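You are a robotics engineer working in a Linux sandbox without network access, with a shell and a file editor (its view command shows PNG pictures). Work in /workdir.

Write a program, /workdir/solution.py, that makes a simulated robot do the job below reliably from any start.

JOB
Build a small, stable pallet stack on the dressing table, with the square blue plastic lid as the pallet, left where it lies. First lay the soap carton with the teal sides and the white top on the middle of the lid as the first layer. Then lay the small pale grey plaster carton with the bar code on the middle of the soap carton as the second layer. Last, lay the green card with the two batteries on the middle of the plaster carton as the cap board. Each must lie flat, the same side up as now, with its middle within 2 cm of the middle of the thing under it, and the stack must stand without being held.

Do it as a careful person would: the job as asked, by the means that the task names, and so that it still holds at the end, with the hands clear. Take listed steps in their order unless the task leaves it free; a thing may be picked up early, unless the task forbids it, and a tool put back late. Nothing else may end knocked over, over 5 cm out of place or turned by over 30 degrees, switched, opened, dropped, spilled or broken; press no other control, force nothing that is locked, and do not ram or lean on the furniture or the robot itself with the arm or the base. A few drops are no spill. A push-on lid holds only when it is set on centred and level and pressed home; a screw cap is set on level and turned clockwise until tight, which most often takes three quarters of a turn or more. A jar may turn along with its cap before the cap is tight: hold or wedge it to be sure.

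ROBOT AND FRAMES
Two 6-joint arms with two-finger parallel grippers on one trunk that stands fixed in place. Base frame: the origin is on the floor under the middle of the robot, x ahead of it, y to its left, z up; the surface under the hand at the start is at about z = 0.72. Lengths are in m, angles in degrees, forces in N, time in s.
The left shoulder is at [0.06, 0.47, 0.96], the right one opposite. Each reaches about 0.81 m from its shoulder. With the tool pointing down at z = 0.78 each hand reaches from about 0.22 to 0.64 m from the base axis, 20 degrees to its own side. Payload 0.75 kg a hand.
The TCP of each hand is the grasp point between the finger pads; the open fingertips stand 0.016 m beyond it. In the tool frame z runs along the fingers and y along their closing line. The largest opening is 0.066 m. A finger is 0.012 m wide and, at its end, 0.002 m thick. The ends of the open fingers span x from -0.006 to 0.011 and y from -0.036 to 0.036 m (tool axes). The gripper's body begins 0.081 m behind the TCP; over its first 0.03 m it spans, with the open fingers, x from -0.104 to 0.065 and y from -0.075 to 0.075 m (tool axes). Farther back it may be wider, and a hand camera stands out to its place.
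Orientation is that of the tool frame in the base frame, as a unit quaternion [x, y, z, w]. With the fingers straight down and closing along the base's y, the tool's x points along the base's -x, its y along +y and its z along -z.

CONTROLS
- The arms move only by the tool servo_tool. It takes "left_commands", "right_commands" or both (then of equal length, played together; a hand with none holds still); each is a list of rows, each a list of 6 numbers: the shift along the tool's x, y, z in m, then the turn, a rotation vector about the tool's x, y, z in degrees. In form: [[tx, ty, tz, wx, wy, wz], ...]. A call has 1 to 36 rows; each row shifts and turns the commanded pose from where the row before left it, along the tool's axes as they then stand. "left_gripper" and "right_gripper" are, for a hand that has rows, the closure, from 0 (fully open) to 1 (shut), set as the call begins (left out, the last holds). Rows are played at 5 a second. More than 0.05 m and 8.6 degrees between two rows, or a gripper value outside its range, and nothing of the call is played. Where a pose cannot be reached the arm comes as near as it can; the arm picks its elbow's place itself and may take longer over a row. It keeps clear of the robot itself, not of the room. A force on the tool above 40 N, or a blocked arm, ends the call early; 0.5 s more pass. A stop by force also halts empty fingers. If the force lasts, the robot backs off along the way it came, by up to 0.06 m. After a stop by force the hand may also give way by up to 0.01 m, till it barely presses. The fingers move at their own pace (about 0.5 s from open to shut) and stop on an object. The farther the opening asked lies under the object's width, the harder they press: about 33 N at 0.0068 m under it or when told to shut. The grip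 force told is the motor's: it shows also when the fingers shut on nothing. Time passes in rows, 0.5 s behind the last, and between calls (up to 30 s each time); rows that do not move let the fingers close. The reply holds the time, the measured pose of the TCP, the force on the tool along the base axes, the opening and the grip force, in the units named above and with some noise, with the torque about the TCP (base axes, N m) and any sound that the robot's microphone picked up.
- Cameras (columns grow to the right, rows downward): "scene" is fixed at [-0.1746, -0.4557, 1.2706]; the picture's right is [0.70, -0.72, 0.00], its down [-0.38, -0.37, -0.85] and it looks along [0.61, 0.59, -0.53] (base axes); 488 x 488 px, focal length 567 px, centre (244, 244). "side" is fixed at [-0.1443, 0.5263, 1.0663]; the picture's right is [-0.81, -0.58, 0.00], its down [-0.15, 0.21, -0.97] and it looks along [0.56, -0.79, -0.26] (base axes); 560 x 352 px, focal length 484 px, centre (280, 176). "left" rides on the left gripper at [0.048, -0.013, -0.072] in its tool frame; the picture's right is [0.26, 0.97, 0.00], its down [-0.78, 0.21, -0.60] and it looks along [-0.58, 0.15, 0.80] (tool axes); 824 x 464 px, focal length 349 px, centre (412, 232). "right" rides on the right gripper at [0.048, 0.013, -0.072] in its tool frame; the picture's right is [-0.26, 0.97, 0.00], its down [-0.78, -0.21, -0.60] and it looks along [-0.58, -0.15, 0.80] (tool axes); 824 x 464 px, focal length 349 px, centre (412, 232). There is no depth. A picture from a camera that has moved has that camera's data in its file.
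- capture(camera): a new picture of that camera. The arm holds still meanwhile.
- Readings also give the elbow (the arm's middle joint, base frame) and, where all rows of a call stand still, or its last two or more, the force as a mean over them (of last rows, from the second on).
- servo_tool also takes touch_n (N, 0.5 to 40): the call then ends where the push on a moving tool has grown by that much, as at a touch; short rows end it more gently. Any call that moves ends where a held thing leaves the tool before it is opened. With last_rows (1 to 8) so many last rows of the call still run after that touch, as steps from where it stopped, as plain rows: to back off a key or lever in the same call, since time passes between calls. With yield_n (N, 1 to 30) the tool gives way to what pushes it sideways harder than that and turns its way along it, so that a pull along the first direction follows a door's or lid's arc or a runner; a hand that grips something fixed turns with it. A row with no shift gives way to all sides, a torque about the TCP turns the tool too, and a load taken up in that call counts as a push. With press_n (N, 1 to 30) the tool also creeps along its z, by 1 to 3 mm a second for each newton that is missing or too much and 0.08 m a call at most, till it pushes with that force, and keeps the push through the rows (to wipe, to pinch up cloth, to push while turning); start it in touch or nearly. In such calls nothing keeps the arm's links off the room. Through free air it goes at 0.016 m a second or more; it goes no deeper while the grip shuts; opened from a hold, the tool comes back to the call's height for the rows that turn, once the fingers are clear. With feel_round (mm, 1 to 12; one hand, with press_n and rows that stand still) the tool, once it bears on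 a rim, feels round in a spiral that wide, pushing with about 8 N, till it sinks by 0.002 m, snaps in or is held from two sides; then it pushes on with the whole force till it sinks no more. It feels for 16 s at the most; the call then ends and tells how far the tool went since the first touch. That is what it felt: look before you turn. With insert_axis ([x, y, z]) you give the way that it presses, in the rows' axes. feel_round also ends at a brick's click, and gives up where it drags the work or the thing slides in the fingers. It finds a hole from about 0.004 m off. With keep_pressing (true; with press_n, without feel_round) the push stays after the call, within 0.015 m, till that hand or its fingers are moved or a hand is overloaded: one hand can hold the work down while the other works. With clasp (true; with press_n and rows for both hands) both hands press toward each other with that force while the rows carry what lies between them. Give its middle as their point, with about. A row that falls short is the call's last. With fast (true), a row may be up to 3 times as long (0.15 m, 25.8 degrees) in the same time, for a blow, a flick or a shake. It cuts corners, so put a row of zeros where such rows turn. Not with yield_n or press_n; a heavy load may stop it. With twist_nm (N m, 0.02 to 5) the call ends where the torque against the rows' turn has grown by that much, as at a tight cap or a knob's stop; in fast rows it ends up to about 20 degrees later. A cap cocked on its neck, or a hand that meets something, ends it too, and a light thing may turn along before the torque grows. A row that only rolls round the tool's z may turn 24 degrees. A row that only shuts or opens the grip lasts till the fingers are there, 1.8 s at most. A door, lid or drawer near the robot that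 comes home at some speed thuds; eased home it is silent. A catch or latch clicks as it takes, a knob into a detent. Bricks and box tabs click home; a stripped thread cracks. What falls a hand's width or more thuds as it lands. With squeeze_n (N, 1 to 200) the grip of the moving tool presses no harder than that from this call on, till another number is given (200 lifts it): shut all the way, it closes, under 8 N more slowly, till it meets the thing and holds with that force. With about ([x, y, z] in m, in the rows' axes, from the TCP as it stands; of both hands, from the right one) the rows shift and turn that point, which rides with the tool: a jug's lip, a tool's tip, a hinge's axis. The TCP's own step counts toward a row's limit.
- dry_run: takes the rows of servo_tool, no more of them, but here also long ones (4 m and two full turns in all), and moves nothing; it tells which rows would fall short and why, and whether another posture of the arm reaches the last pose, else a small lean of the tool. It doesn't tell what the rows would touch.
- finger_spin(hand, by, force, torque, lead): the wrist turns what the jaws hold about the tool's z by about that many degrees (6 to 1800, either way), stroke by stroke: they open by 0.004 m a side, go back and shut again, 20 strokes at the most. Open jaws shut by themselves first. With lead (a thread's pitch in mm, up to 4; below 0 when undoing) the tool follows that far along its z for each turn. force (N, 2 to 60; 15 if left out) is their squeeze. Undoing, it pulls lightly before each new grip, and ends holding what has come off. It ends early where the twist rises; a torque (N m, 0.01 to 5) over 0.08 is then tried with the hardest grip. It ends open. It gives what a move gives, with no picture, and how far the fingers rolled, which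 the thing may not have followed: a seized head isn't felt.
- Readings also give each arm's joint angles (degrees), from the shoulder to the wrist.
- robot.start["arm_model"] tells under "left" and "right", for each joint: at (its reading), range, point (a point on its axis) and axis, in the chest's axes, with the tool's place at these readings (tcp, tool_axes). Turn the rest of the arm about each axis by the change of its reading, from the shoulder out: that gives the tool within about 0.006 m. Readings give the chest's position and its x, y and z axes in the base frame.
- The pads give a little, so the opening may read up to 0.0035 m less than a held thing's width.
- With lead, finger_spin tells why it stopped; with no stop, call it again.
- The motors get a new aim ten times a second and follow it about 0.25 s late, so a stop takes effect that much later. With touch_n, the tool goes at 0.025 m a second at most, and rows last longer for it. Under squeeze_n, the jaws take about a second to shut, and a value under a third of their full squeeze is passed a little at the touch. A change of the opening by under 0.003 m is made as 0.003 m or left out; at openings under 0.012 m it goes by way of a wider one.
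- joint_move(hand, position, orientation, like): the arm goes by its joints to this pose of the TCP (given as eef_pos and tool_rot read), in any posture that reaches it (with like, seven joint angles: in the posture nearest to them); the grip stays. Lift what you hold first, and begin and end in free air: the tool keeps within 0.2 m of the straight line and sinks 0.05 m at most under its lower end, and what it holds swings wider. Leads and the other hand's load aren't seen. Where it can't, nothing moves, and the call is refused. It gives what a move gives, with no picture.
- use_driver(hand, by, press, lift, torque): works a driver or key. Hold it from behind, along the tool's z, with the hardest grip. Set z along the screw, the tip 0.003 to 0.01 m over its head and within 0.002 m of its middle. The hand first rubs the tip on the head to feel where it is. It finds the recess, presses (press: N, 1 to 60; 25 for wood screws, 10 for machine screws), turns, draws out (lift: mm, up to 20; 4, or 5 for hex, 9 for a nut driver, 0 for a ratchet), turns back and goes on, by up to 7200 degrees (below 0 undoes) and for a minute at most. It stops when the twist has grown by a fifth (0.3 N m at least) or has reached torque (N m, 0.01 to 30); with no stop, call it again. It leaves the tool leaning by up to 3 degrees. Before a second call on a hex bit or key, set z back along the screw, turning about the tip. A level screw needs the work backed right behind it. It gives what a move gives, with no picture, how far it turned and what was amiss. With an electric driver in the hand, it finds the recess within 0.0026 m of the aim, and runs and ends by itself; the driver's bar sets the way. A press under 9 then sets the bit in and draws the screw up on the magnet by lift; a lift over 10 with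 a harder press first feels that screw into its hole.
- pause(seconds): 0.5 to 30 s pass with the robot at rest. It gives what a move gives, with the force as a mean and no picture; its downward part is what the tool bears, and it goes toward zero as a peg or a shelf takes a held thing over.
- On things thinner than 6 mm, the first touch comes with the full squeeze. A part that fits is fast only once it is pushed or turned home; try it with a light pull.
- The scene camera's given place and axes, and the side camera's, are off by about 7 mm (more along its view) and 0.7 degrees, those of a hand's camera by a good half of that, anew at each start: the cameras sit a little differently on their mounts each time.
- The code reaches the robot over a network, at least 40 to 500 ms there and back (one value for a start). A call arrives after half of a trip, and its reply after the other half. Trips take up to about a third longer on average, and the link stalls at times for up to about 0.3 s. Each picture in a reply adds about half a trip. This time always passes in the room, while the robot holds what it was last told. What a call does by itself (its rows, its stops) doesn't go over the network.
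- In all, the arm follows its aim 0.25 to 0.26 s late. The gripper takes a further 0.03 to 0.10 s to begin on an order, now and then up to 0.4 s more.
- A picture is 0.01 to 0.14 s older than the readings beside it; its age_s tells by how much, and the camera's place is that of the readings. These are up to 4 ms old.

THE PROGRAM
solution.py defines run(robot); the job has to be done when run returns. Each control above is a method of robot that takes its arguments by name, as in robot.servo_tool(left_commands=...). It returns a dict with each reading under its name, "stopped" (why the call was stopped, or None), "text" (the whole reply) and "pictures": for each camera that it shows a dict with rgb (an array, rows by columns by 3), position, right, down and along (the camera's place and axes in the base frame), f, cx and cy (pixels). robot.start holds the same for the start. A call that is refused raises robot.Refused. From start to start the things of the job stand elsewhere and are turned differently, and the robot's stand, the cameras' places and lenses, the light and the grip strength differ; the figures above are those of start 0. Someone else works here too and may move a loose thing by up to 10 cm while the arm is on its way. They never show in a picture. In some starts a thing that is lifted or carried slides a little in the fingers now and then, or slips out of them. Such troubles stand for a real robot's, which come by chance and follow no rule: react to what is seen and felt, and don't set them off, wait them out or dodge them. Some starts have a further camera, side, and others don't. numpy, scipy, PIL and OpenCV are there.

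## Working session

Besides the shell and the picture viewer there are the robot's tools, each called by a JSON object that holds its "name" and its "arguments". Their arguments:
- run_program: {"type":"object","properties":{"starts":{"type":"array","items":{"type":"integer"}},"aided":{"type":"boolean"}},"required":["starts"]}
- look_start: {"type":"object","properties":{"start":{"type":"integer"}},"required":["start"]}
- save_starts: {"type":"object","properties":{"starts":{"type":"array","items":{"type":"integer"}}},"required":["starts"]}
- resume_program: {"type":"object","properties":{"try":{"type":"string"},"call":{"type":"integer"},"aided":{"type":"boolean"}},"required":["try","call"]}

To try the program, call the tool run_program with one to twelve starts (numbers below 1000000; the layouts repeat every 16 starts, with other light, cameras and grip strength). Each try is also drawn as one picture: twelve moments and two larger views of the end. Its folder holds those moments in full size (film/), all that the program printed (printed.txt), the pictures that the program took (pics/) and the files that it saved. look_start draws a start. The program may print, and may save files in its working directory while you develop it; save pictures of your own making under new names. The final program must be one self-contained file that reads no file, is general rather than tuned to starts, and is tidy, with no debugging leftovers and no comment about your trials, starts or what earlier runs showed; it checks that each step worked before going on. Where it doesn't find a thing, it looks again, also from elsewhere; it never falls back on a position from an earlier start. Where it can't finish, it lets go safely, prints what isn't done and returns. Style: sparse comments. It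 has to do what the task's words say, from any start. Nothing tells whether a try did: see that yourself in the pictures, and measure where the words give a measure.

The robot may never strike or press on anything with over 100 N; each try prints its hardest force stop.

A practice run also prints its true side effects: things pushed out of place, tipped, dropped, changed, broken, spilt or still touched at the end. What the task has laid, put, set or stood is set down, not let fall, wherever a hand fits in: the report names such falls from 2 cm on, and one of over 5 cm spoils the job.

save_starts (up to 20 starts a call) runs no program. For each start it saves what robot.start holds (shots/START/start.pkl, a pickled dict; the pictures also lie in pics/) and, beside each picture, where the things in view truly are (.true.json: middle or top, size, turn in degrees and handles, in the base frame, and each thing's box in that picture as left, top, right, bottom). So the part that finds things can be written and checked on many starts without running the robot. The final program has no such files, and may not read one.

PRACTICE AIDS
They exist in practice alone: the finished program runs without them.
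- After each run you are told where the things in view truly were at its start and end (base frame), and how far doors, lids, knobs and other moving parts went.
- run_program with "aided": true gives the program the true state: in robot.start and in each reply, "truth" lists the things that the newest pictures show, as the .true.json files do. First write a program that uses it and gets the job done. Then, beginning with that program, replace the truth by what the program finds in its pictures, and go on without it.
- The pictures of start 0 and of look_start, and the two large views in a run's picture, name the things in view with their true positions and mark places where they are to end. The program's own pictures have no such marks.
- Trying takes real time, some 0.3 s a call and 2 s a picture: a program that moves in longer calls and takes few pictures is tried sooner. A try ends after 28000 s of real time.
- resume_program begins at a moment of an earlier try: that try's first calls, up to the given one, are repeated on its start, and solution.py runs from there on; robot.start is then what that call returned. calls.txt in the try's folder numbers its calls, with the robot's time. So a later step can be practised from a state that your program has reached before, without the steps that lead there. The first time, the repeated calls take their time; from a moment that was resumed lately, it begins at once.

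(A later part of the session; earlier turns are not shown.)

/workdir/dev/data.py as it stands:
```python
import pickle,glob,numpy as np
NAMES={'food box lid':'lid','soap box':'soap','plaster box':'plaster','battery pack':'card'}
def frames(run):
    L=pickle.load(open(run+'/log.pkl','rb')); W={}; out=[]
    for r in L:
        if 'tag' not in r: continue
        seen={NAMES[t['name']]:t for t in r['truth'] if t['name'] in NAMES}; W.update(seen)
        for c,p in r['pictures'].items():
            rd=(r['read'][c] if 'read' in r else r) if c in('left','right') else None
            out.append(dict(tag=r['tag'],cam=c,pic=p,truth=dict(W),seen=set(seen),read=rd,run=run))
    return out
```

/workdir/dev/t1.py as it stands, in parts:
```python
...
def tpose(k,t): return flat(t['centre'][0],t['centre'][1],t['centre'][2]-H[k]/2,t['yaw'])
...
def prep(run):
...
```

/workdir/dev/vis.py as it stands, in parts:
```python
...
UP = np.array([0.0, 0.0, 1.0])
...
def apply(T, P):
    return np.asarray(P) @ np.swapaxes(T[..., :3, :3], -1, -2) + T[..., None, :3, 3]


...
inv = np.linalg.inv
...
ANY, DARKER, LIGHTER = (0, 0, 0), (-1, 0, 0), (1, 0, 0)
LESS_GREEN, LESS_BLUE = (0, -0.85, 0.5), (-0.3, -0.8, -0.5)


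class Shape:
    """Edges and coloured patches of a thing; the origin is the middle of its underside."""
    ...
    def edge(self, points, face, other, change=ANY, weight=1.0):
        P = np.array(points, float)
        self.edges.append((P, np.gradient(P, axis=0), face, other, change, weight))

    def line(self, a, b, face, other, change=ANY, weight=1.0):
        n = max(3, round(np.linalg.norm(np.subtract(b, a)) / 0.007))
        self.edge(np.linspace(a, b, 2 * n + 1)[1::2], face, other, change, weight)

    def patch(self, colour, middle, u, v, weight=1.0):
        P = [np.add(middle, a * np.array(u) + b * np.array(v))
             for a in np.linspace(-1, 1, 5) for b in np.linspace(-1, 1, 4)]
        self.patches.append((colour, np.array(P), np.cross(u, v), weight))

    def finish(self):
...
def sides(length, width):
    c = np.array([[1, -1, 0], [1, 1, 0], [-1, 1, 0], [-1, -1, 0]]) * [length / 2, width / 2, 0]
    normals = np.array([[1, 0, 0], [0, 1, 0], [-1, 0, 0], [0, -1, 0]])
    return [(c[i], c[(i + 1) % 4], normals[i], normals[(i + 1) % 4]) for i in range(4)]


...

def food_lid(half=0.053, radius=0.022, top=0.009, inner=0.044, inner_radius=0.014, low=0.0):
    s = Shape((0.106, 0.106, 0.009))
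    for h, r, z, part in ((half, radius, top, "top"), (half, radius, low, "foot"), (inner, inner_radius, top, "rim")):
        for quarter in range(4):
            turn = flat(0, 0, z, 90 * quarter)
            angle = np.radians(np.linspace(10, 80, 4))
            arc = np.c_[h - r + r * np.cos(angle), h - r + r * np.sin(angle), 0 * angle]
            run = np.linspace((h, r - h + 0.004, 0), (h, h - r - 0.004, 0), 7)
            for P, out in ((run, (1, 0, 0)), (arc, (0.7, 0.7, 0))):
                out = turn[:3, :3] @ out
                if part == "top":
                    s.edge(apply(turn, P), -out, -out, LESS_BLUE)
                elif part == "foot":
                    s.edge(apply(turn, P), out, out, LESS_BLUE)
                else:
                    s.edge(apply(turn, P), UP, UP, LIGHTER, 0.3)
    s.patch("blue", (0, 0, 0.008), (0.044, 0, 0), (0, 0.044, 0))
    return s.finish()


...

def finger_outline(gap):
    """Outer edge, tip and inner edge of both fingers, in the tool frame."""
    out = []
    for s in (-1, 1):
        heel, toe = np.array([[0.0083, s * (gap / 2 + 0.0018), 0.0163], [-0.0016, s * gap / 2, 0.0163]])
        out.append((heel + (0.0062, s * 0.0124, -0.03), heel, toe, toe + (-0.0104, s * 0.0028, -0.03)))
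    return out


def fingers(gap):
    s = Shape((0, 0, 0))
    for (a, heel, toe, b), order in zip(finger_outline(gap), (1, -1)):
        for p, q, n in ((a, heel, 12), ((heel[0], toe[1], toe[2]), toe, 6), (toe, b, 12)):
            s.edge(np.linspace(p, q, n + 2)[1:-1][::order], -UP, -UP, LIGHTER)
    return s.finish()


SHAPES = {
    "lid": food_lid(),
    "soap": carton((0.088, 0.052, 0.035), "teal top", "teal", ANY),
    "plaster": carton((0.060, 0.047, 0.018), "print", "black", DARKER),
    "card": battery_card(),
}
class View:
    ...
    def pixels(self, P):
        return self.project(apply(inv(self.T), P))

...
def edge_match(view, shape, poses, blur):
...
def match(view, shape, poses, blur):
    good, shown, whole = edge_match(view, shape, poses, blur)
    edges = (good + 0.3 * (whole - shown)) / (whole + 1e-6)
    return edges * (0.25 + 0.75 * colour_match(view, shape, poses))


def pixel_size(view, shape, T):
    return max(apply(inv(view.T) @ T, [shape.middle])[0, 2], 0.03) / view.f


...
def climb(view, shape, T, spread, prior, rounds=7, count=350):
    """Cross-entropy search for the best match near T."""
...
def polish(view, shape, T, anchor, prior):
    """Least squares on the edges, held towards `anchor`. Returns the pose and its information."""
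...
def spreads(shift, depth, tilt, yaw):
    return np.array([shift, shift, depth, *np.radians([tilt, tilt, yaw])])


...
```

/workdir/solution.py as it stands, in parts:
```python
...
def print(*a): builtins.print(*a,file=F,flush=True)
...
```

View /workdir/dev/o.png

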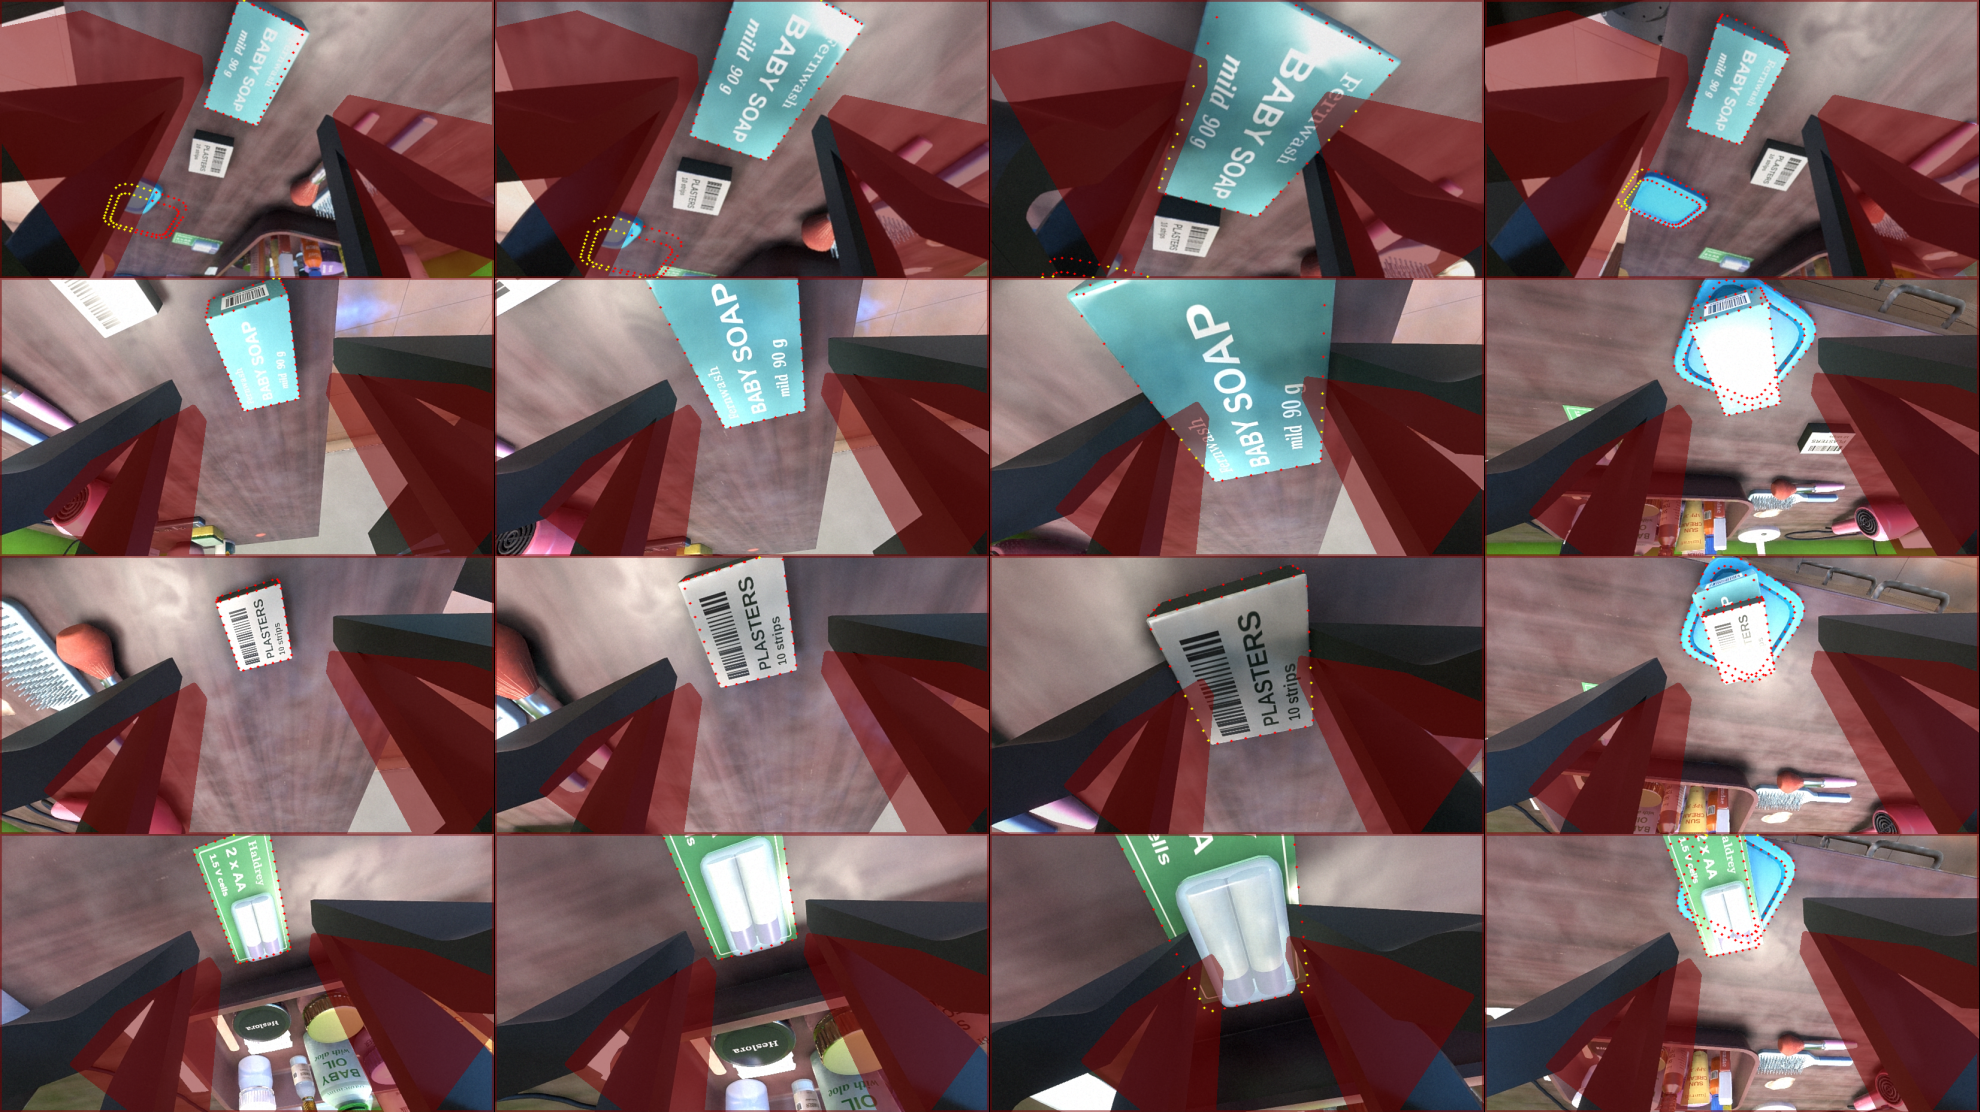

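```bash
cd /workdir; sed -i 's/zip(finger_outline(gap), (1, -1))/zip(finger_outline(gap), (-1, 1))/' dev/vis.py; cat > dev/t2.py <<'E'
import sys; sys.path.insert(0,'dev')
from t1 import *
import pickle
OUT=[]
for run in sorted(glob.glob('runs/00[45]_*')):
    F=prep(run)
    for f in F:
        if not f['read'] or f['tag'].split()[0] not in ('look','near','check'): continue
        v=f['view']; k=f['tag'].split()[1]
        if f['truth'][k]['tilt']>1 or k not in f['seen']: continue
        s=SHAPES[k]; T0=tpose(k,f['truth'][k])
        pr=spreads(.015,.012,4,6)
        T=climb(v,s,T0,spreads(.01,.008,3,4),pr,9); T,I=polish(v,s,T,T0,pr)
        true=T0@inv(T)@f['tool']; e=(true[:3,3]-f['tool'][:3,3])*1e3
        m=match(v,s,T[None],1.)[0]; v.cache={}
        OUT.append(dict(run=run,tag=f['tag'],cam=f['cam'],e=e,rot=Rot.from_matrix(true[:3,:3]@f['tool'][:3,:3].T).as_rotvec(degrees=True),m=m,q=f['read'][f['cam']+'_joint angles'],tool=f['tool'],T=T,T0=T0,sd=np.sqrt(np.diag(inv(I+np.diag(pr**-2.))))))
pickle.dump(OUT,open('dev/err.pkl','wb'))
for o in OUT:
    if o['run'][-2:] in('18','19','22') and o['m']>.45: print(o['run'][-2:],o['cam'][0],o['tag'].ljust(14),o['e'].round(1),o['rot'].round(1),round(o['m'],2),np.round(o['q'])[[0,1,4,5,6]])
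E
python3 dev/t2.py
```

```text
runs/004_start1 right [ 45.9  12.  -68.4] 0.94
runs/004_start1 left [ 50.  -15.9 -73.5] 0.99
runs/005_start16 right [ 50.1  12.5 -73.9] 0.46
runs/005_start16 left [ 47.6  -7.7 -71.9] 0.95
runs/005_start18 right [ 39.2   7.7 -64.2] 0.87
runs/005_start18 left [ 46.1 -15.7 -70.2] 1.0
runs/005_start19 right [ 48.1  11.6 -71.6] 0.93
runs/005_start19 left [ 46.3 -12.2 -62.2] 0.92
runs/005_start20 right [ 47.8   8.8 -72.3] 0.97
runs/005_start20 left [ 44.7 -13.9 -67.9] 0.93
runs/005_start21 right [ 45.8   8.1 -69.8] 0.95
runs/005_start21 left [ 49.4 -14.8 -73.7] 0.96
runs/005_start22 right [ 46.   10.  -70.2] 0.91
runs/005_start22 left [ 46.7 -15.1 -72.6] 0.97
runs/005_start24 right [ 53.7  15.4 -78.5] 0.9
runs/005_start24 left [ 51.3 -14.  -72.4] 0.95
runs/005_start29 right [ 49.5  12.6 -74.7] 0.65
runs/005_start29 left [ 46.8 -13.  -73.2] 0.95
18 l look soap      [ -2.1 -18.7  11.4] [3.7 0.5 6.7] 0.69 [ 42.  37.   0.  65. -48.]
18 l near soap      [-3.2 -4.3  1.8] [-5.1  1.   7.2] 0.64 [ 44.  46.  -0.  61. -46.]
18 l check soap     [-5.3 -6.5  1.4] [-4.4  1.6  7.5] 0.8 [ 53.  34.   0.  64. -37.]
18 r look soap      [-0.8  1.2 -0.2] [ 1.7  0.9 -0.7] 0.8 [ 57.  44.   6.  62. -37.]
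18 r near soap      [-0.2  0.6 -0.2] [ 1.7  1.  -0.6] 0.59 [ 59.  55.   6.  63. -35.]
18 r check soap     [-2.5  1.   2.9] [ 0.7  1.  -1.8] 0.64 [53. 10. -7. 39. 30.]
18 r look plaster   [-0.3  2.3  1.5] [ 1.4  1.1 -0.5] 0.83 [ 48.  52.  -0.  78. -48.]
18 r near plaster   [-0.9  0.7  0.4] [ 1.5  1.  -0.6] 0.71 [ 50.  63.  -0.  78. -47.]
18 r check plaster  [-3.7  4.4  1.2] [ 0.1  0.4 -1.7] 0.68 [50. 13. -0. 58. 23.]
18 r look card      [-0.3  1.  -0.9] [ 1.7 -0.6 -1.6] 0.7 [21. 26.  0. 55. 21.]
18 r check card     [-1.8  8.  -1.6] [-1.1  1.3 -1.4] 0.49 [50. 13. -0. 62. 25.]
19 l look soap      [3.1 3.7 0.1] [ 2.4 -0.3 -1.6] 0.78 [ 49.  16.   0.  50. -41.]
19 l near soap      [2.8 4.5 1.1] [ 2.3 -0.3 -2.2] 0.66 [ 51.  27.  -0.  44. -39.]
19 r look soap      [ 4.1 -1.6 -0.9] [-2.7 -0.3  2.2] 0.77 [58. 46.  0. 72. -3.]
19 r near soap      [ 3.8 -1.3 -0.8] [-3.5  0.2  2.4] 0.64 [59. 56. -0. 72. -3.]
19 r check soap     [ 2.  -0.8  1.4] [-2.3  1.1  1.9] 0.69 [42. 27.  0. 59. 34.]
19 l look plaster   [3.6 2.3 1.8] [ 2.3 -0.1 -0.5] 0.79 [46. 48.  0. 75. 16.]
19 l near plaster   [6.5 1.7 4.9] [ 5.7  5.2 -1.3] 0.71 [46. 61.  0. 76. 16.]
19 l check plaster  [3.4 3.  1.8] [ 3.1 -0.6 -0.6] 0.8 [ 57.  44.   0.  70. -33.]
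19 r look plaster   [ 3.1  0.1 -0.7] [-2.9 -0.6  2.1] 0.76 [ 57.  44.   0.  70. -32.]
19 r near plaster   [ 2.9 -1.  -0.7] [-3.4 -0.4  2.1] 0.67 [ 58.  54.  -0.  68. -31.]
19 r check plaster  [ -1.4  -9.7 -15.1] [ 1.9 -6.4  3.6] 0.65 [41. 25.  0. 64. 31.]
19 r look card      [ 1.3 -2.6 -1.2] [-1.2  0.8  2.6] 0.71 [26.  8.  0. 43. 26.]
19 r check card     [ 3.9 -2.1 -0.8] [-2.1  1.   2. ] 0.56 [40. 26.  0. 69. 27.]
22 l look soap      [1.  6.8 2.7] [-0.1  3.6  1.3] 0.82 [ 38.  30.   0.  59. -52.]
22 l near soap      [1.1 6.7 3.1] [0.1 2.8 1.6] 0.77 [ 40.  38.   0.  54. -50.]
22 l check soap     [2.6 9.8 4.6] [0.8 3.6 1.7] 0.8 [ 57.  44.  -0.  71. -33.]
22 r look soap      [-3.8  9.2 -1.6] [ 0.3 -2.7  3.8] 0.8 [ 57.  43.  -0.  70. -32.]
22 r near soap      [-5.2  7.8 -2. ] [ 1.4 -2.9  3.8] 0.61 [ 58.  53.   0.  69. -32.]
22 l look plaster   [3.5 4.5 8. ] [-1.   2.8 -0.4] 0.83 [ 27.  55.  32.  70. -95.]
22 l near plaster   [3.6 5.1 7.6] [-0.7  3.3 -0.5] 0.76 [ 31.  61.  32.  68. -92.]
22 r look card      [ 0.   5.2 -0.9] [-0.  -2.5  3.9] 0.73 [34. 14.  0. 47. 34.]
22 r near card      [-0.5  5.6 -1. ] [-0.5 -2.7  4.2] 0.46 [31. 26.  0. 42. 30.]
22 r look card      [1.1 5.8 0.3] [-0.4 -1.9  4. ] 0.55 [ 35.  15.   0.  47. -16.]
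```

```bash
cd /workdir; cat > dev/t3.py <<'E'
import sys; sys.path.insert(0,'dev')
from t1 import *
import pickle, vis
from scipy.optimize import minimize
L=[];C=[]
for run in sorted(glob.glob('runs/00[45]_*')):
    F=prep(run); first=True
    for f in F:
        if not f['read']: continue
        v=f['view']; tg=f['tag']
        for k,lst in(('lid',L),('card',C)):
            if k not in f['seen'] or f['truth'][k]['tilt']>0: continue
            if k=='lid' and not(tg in('start','look soap','check soap') and np.hypot(*(np.array(f['truth']['soap']['centre'])-f['truth']['lid']['centre'])[:2])>.1): continue
            if k=='card' and tg not in('look card','near card'): continue
            s=SHAPES[k]; T0=tpose(k,f['truth'][k]); pr=spreads(.02,.012,4,6)
            T=climb(v,s,T0,spreads(.015,.008,3,4),pr,9); T,I=polish(v,s,T,T0,pr)
            g,sh,wh=edge_match(v,s,T[None],1.)
            if sh/wh>.8 and g/sh>.55: lst.append((v,T,pixel_size(v,s,T),tg))
            v.cache={}
print(len(L),len(C))
pickle.dump((L,C),open('dev/lc.pkl','wb'))
def rect(v,T,z,hx,hy,res=.00025):
    x,y=np.meshgrid(np.arange(-hx,hx,res),np.arange(hy,-hy,-res))
    uv=v.pixels(apply(T,np.c_[x.ravel(),y.ravel(),np.full(x.size,z)])).reshape(*x.shape,2)
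    im=cv2.remap(v.rgb[...,::-1].copy(),uv.astype(np.float32),None,cv2.INTER_CUBIC)
    for a in np.arange(-.06,.061,.01):
        cv2.line(im,(int((a+hx)/res),0),(int((a+hx)/res),12),(0,0,255)); cv2.line(im,(0,int((hy-a)/res)),(12,int((hy-a)/res)),(0,0,255))
    return im
L.sort(key=lambda a:a[2]); C.sort(key=lambda a:a[2])
a=np.hstack([rect(v,T,.009,.06,.06) for v,T,_,_ in L[:4]])
b=np.hstack([rect(v,T,z,.06,.04) for (v,T,_,_),z in zip([C[0],C[0],C[5],C[5]],(.001,.012,.001,.012))])
cv2.imwrite('dev/o.png',np.vstack([a,b]))
for v,T,_,_ in L[:4]+[C[0],C[5]]: print((inv(T)@v.T)[:3,3].round(3))
E
python3 dev/t3.py | grep -v runs/
```

```text
8 13
[-0.06   0.073  0.294]
[-0.139 -0.19   0.191]
[ 0.011 -0.087  0.34 ]
[-0.261 -0.061  0.185]
[ 0.066 -0.004  0.144]
[-0.072  0.01   0.183]
```

View /workdir/dev/o.png

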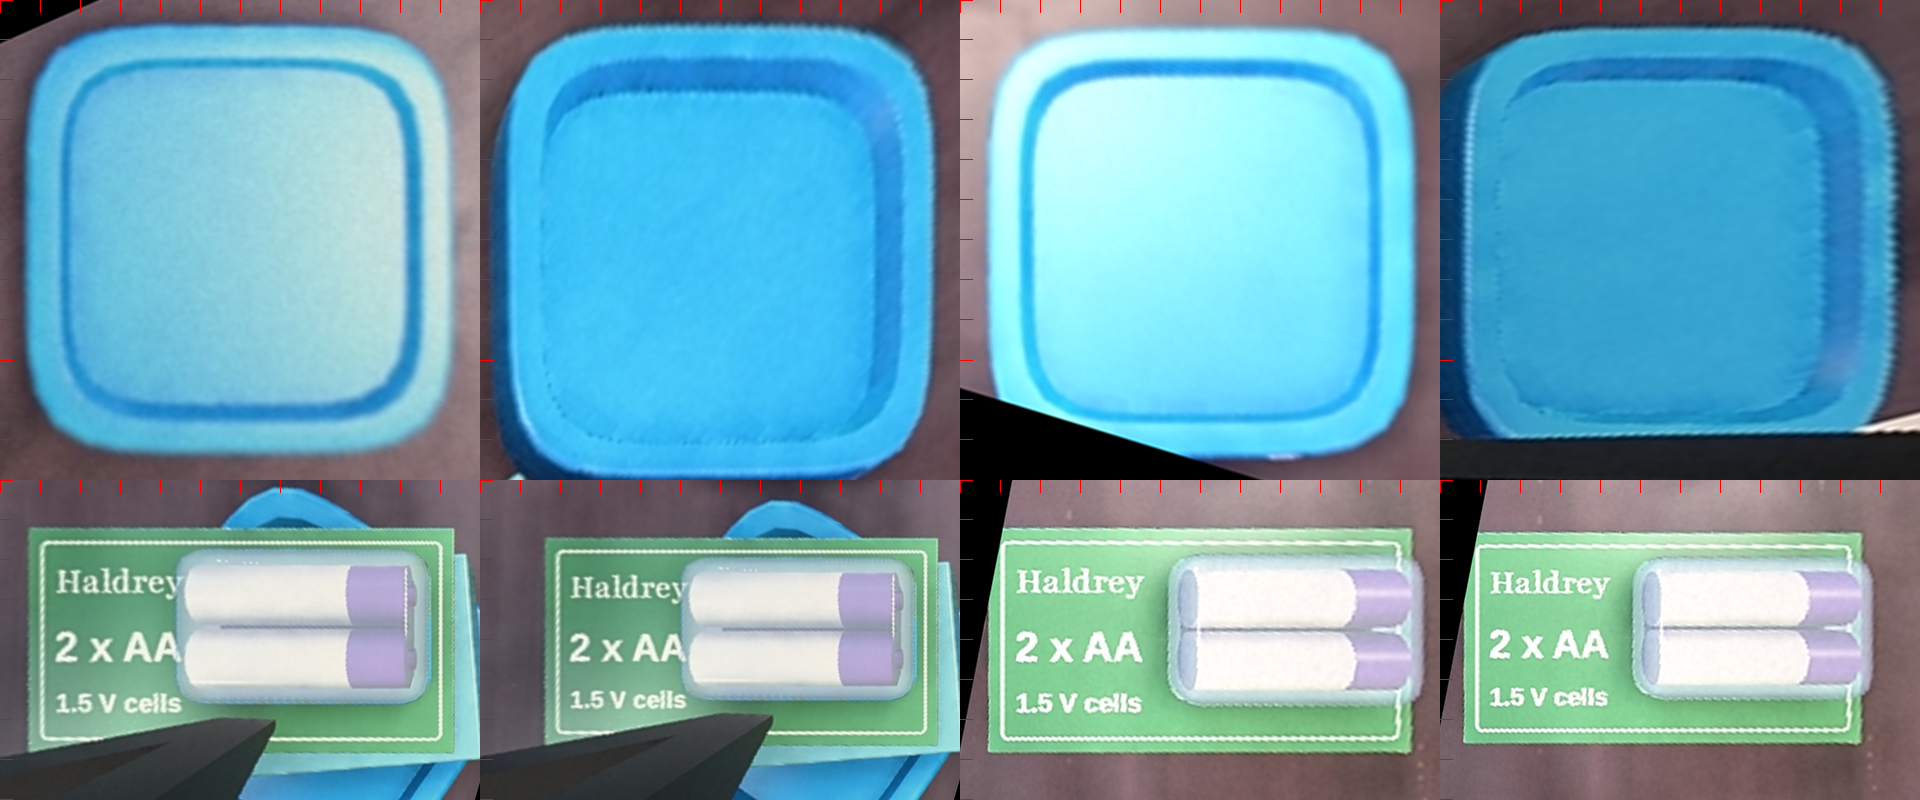

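```bash
cd /workdir; python3 - <<'E'
s=open('dev/vis.py').read()
a=s.index('def food_lid'); b=s.index('def finger_outline')
s=s[:a]+'''def food_lid(half=0.053, power=5.0, top=0.009, inner=0.045, low=0.0):
    s = Shape((0.106, 0.106, 0.009))
    for part in range(12):
        angle = np.radians(30 * part + np.linspace(-12, 12, 5))
        ray = np.c_[np.cos(angle), np.sin(angle), 0 * angle]
        ring = ray / (abs(ray) ** power).sum(1, keepdims=True) ** (1 / power)
        out = np.cross(ring[-1] - ring[0], UP)
        s.edge(half * ring + top * UP, -out, -out, LESS_BLUE)
        s.edge(half * ring + low * UP, out, out, LESS_BLUE)
        s.edge(inner * ring + top * UP, UP, UP, LIGHTER, 0.3)
    s.patch("blue", (0, 0, 0.008), (0.043, 0, 0), (0, 0.043, 0))
    return s.finish()


def battery_card(z=0.001, band=0.031, end=-0.009, side=0.0175, high=0.012, y=0.0028):
    s = Shape((0.106, 0.056, 0.016))
    for inset, change, weight in ((0, LESS_GREEN, 1), (0.006, DARKER, 0.3), (0.008, LIGHTER, 0.3)):
        for a, b, _, _ in sides(0.106 - inset, 0.056 - inset):
            if a[0] > 0 and b[0] > 0:
                s.line(a + z * UP, a + (0, 0.009, z), UP, UP, change, weight)
                s.line(b + (0, -0.006, z), b + z * UP, UP, UP, change, weight)
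            else:
                s.line(a + z * UP, b + z * UP, UP, UP, change, weight)
    for sign in (-1, 1):
        s.line((band, y + sign * 0.0073 - 0.004, 0.015), (band, y + sign * 0.0073 + 0.004, 0.015), UP, UP, TO_VIOLET)
        s.line((0.02 + sign * 0.021, y + sign * side, high), (0.02 - sign * 0.021, y + sign * side, high),
               (0, -sign, 0.15), (0, -sign, 0.15), TO_GREEN, 0.3)
    s.line((end, y + 0.012, 0.002), (end, y - 0.012, 0.002), (-1, 0, 0), (-1, 0, 0), TO_GREEN)
    s.patch("green", (-0.032, 0, z), (0.018, 0, 0), (0, 0.026, 0))
    s.patch("pale", (0.013, y, 0.012), (0.015, 0, 0), (0, 0.011, 0), 2.0)
    return s.finish()


'''+s[b:]
s=s.replace("LESS_GREEN, LESS_BLUE = (0, -0.85, 0.5), (-0.3, -0.8, -0.5)","LESS_GREEN, LESS_BLUE = (0, -0.85, 0.5), (-0.3, -0.8, -0.5)\nTO_GREEN, TO_VIOLET = (-0.5, 0.6, -0.6), (-0.6, -0.35, 0.7)")
open('dev/vis.py','w').write(s)
E
cat > dev/t4.py <<'E'
import sys; sys.path.insert(0,'dev')
from t1 import *
import pickle
from scipy.optimize import minimize
L,C=pickle.load(open('dev/lc.pkl','rb'))
pr=spreads(.02,.012,4,6)
def cost(mk,x,D):
    s=mk(*x); c=0
    for v,T,_,_ in D:
        T,_=polish(v,s,T,T,pr); g,sh,wh=edge_match(v,s,T[None],1.); c+=(g/sh)[0]
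    return -c/len(D)
for mk,x,st,D,free in((food_lid,[.053,5,.009,.045,0.],[0,.3,.0007,.0004,.001],L,(1,2,3,4)),(battery_card,[.001,.031,-.009,.0175,.012,.0028],[0,.0005,.0005,.0004,.001,.0003],C,(1,2,3,4,5))):
    x=np.array(x); b=cost(mk,x,D); print(b)
    for it in range(5):
        for i in free:
            for sg in(1,-1):
                y=x.copy(); y[i]+=sg*st[i]*(1 if it<3 else .5); c=cost(mk,y,D)
                if c<b: b,x=c,y; break
    print(b,x)
# error models
O=pickle.load(open('dev/err.pkl','rb')); import collections
G=collections.defaultdict(list)
for o in O:
    if o['m']>.55 and o['tag'].split()[0]!='near' : G[o['run'],o['cam']].append(o)
def axes(o):
    q=np.radians(o['q']); s=1 if o['cam']=='right' else -1; ph=s*q[0]
    u=np.array([np.cos(ph),np.sin(ph),0]); t=np.cross(UP,u); f=q[1]+q[3]; a=np.sin(f)*u+np.cos(f)*UP; z=o['tool'][:3,2]; p=np.cross(a,z); p/=np.linalg.norm(p)
    return u,t,a,p,z
models={'base':lambda o:np.eye(3),'waist':lambda o:np.array([*axes(o)[:2],UP]).T,'tool':lambda o:o['tool'][:3,:3],
 'joint':lambda o:np.array([UP*.3,axes(o)[1]*.5,*axes(o)[2:]]).T,'waist+tool':lambda o:np.c_[np.array([*axes(o)[:2],UP]).T,o['tool'][:3,:3]*.5]}
for key,sd,n in(('rot',3,.5),('e',5,1.5)):
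  for name,B in models.items():
    R=[]
    for g in G.values():
        for i,o in enumerate(g):
            rest=g[:i]+g[i+1:]
            if len(rest)<2: continue
            A=np.vstack([B(x) for x in rest]); y=np.concatenate([x[key] for x in rest]); w=np.ones(len(y))
            for _ in range(5):
                th=np.linalg.solve(A.T@(A*w[:,None])/n**2+np.eye(A.shape[1])/sd**2,A.T@(w*y)/n**2); w=1/(1+((y-A@th)/(2*n))**2)
            R.append(o[key]-B(o)@th)
    print(key,name,np.median(np.abs(R),0).round(2),np.percentile(np.abs(R),85,axis=0).round(2))
E
python3 dev/t2.py >/dev/null; python3 dev/t4.py
```

```text
-0.7309717167300563
-0.7342807107536518 [5.30e-02 4.70e+00 7.25e-03 4.50e-02 1.00e-03]
-0.7163408373926132
-0.7268170649557522 [ 0.001    0.03    -0.0085   0.0175   0.0135   0.00295]
rot base [0.73 0.53 0.48] [1.42 1.39 1.2 ]
rot waist [0.61 0.48 0.48] [0.96 0.93 1.2 ]
rot tool [0.72 0.66 0.45] [1.86 2.6  1.17]
rot joint [0.41 0.36 0.3 ] [0.78 0.67 0.48]
rot waist+tool [0.47 0.32 0.49] [1.08 0.66 1.18]
e base [1.34 1.24 1.4 ] [3.15 4.26 2.97]
e waist [1.48 1.4  1.4 ] [2.81 4.19 2.97]
e tool [1.74 2.45 1.26] [3.35 5.48 2.91]
e joint [1.23 1.23 1.16] [2.36 4.04 3.  ]
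e waist+tool [1.15 1.11 1.28] [2.47 3.66 3.  ]
```

```bash
cd /workdir; cat > dev/lag.py <<'E'
import sys,pickle,glob,numpy as np
from scipy.spatial.transform import Rotation as Rot
UP=np.array([0,0,1.])
def ik(T,sh):
    l1,l2,l3=.3058,.3,.1997
    v=T[:3,3]-l3*T[:3,2]-sh; d=np.linalg.norm(v); r=np.hypot(v[0],v[1])
    if d>.6: return None
    el=np.arctan2(v[2],r)
    upper=np.pi/2-el-np.arccos((l1**2+d*d-l2**2)/(2*l1*d)); fore=np.pi/2-el+np.arccos((l2**2+d*d-l1**2)/(2*l2*d))
    u=np.array([v[0],v[1],0])/r; t=np.array([-u[1],u[0],0]); a=np.sin(fore)*u+np.cos(fore)*UP; b=np.cos(fore)*u-np.sin(fore)*UP
    z=T[:3,2]; q5=np.arctan2(z@t,z@b); q6=np.arccos(z@a); t2=np.cos(q5)*t-np.sin(q5)*b
    return np.degrees([np.arctan2(u[1],u[0]),upper,fore-upper,q5,q6,np.arctan2(np.cross(t2,T[:3,1])@z,t2@T[:3,1])])
for run in sorted(glob.glob('runs/00[45]_*')):
    L=[r for r in pickle.load(open(run+'/log.pkl','rb')) if 'cmd' in r]
    for h in('left','right'):
        sh=np.array([.06,.47 if h=='left' else -.47,.96]); prev=None; D=[]
        for r in L:
            if r['hand']!=h: continue
            if r['stopped']: break
            T=np.eye(4); T[:3,:3]=Rot.from_quat(r[h+'_tool_rot']).as_matrix(); T[:3,3]=r[h+'_eef_pos']
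            q,c=ik(T,sh),ik(r['cmd'],sh)
            if c is None or q is None: break
            if prev is not None: D.append((q-prev,c-q))
            prev=q
        if len(D)<8: continue
        D=np.array(D); o=[]
        for j in range(6):
            a,b=D[D[:,0,j]>1,1,j],D[D[:,0,j]<-1,1,j]
            o.append('%5.2f±%.2f/%5.2f±%.2f'%(np.median(a),np.std(a),np.median(b),np.std(b)) if len(a) and len(b) else ' '*21)
        print(run[-2:],h[0],' |'.join(o[i] for i in(0,1,2,4,5)))
E
python3 dev/lag.py
```

```text
t1 l  0.11±0.10/-0.11±0.11 | 0.63±0.16/-1.71±0.44 | 0.22±0.31/-0.49±0.26 | 0.26±0.32/-0.33±0.40 | 0.35±0.33/-0.17±0.35
t1 r  0.22±0.07/-0.16±0.15 | 0.59±0.29/-1.70±0.32 | 0.58±0.13/-0.50±0.40 | 0.16±0.34/-0.20±0.28 | 0.14±0.28/-0.06±0.21
16 r  0.14±0.10/-0.23±0.09 | 0.66±0.31/-1.83±0.73 | 0.73±0.42/-0.14±0.65 | 0.01±0.37/-0.48±0.33 | 0.06±0.32/-0.36±0.26
18 l  0.22±0.07/-0.27±0.03 | 0.79±0.07/-2.09±0.34 | 0.61±0.28/-0.22±0.15 |-0.18±0.20/-0.47±0.37 | 0.14±0.13/-0.42±0.08
18 r  0.08±0.06/-0.25±0.17 | 0.75±0.38/-1.61±0.62 | 0.58±0.29/-0.15±0.58 |-0.16±0.36/-0.47±0.34 |-0.08±0.32/-0.41±0.31
19 r  0.15±0.08/-0.34±0.21 |-0.12±0.37/-2.55±0.49 | 0.78±0.33/-0.47±0.28 |-0.10±0.27/-0.64±0.32 | 0.34±0.20/-0.29±0.24
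20 l  0.32±0.20/-0.18±0.12 | 0.63±0.40/-2.16±0.53 | 0.68±0.20/-0.56±0.38 | 0.19±0.11/-0.30±0.29 | 0.66±0.24/ 0.02±0.18
20 r  0.14±0.03/-0.11±0.07 | 0.69±0.12/-1.87±0.37 | 0.61±0.00/-0.28±0.30 | 0.05±0.18/-0.23±0.36 | 0.23±0.13/-0.36±0.28
21 l -0.07±0.00/-0.11±0.10 | 0.64±0.26/-2.25±0.62 | 1.22±0.34/-0.40±0.52 | 0.28±0.27/-0.70±0.22 | 0.23±0.00/-0.12±0.15
21 r  0.29±0.18/-0.31±0.10 | 0.62±0.29/-1.71±0.46 | 0.57±0.14/-0.40±0.16 | 0.26±0.29/-0.40±0.22 | 0.16±0.46/-0.48±0.51
22 l  0.15±0.08/-0.15±0.06 | 0.48±0.26/-2.00±0.54 | 0.59±0.38/-0.44±0.53 | 0.06±0.22/-0.35±0.39 | 0.09±0.14/-0.23±0.26
22 r  0.20±0.07/-0.02±0.06 | 0.94±0.18/-1.56±0.36 | 0.56±0.32/-0.46±0.10 | 0.15±0.08/-0.44±0.34 | 0.29±0.03/-0.10±0.31
24 l  0.19±0.13/-0.17±0.06 | 0.51±0.21/-2.02±0.52 | 0.46±0.28/-0.31±0.41 | 0.20±0.20/-0.17±0.41 | 0.40±0.04/-0.19±0.21
29 r  0.16±0.11/-0.10±0.09 | 0.48±0.25/-2.00±0.53 | 0.71±0.11/-0.52±0.31 | 0.04±0.25/-0.56±0.31 |-0.10±0.32/-0.33±0.46
```

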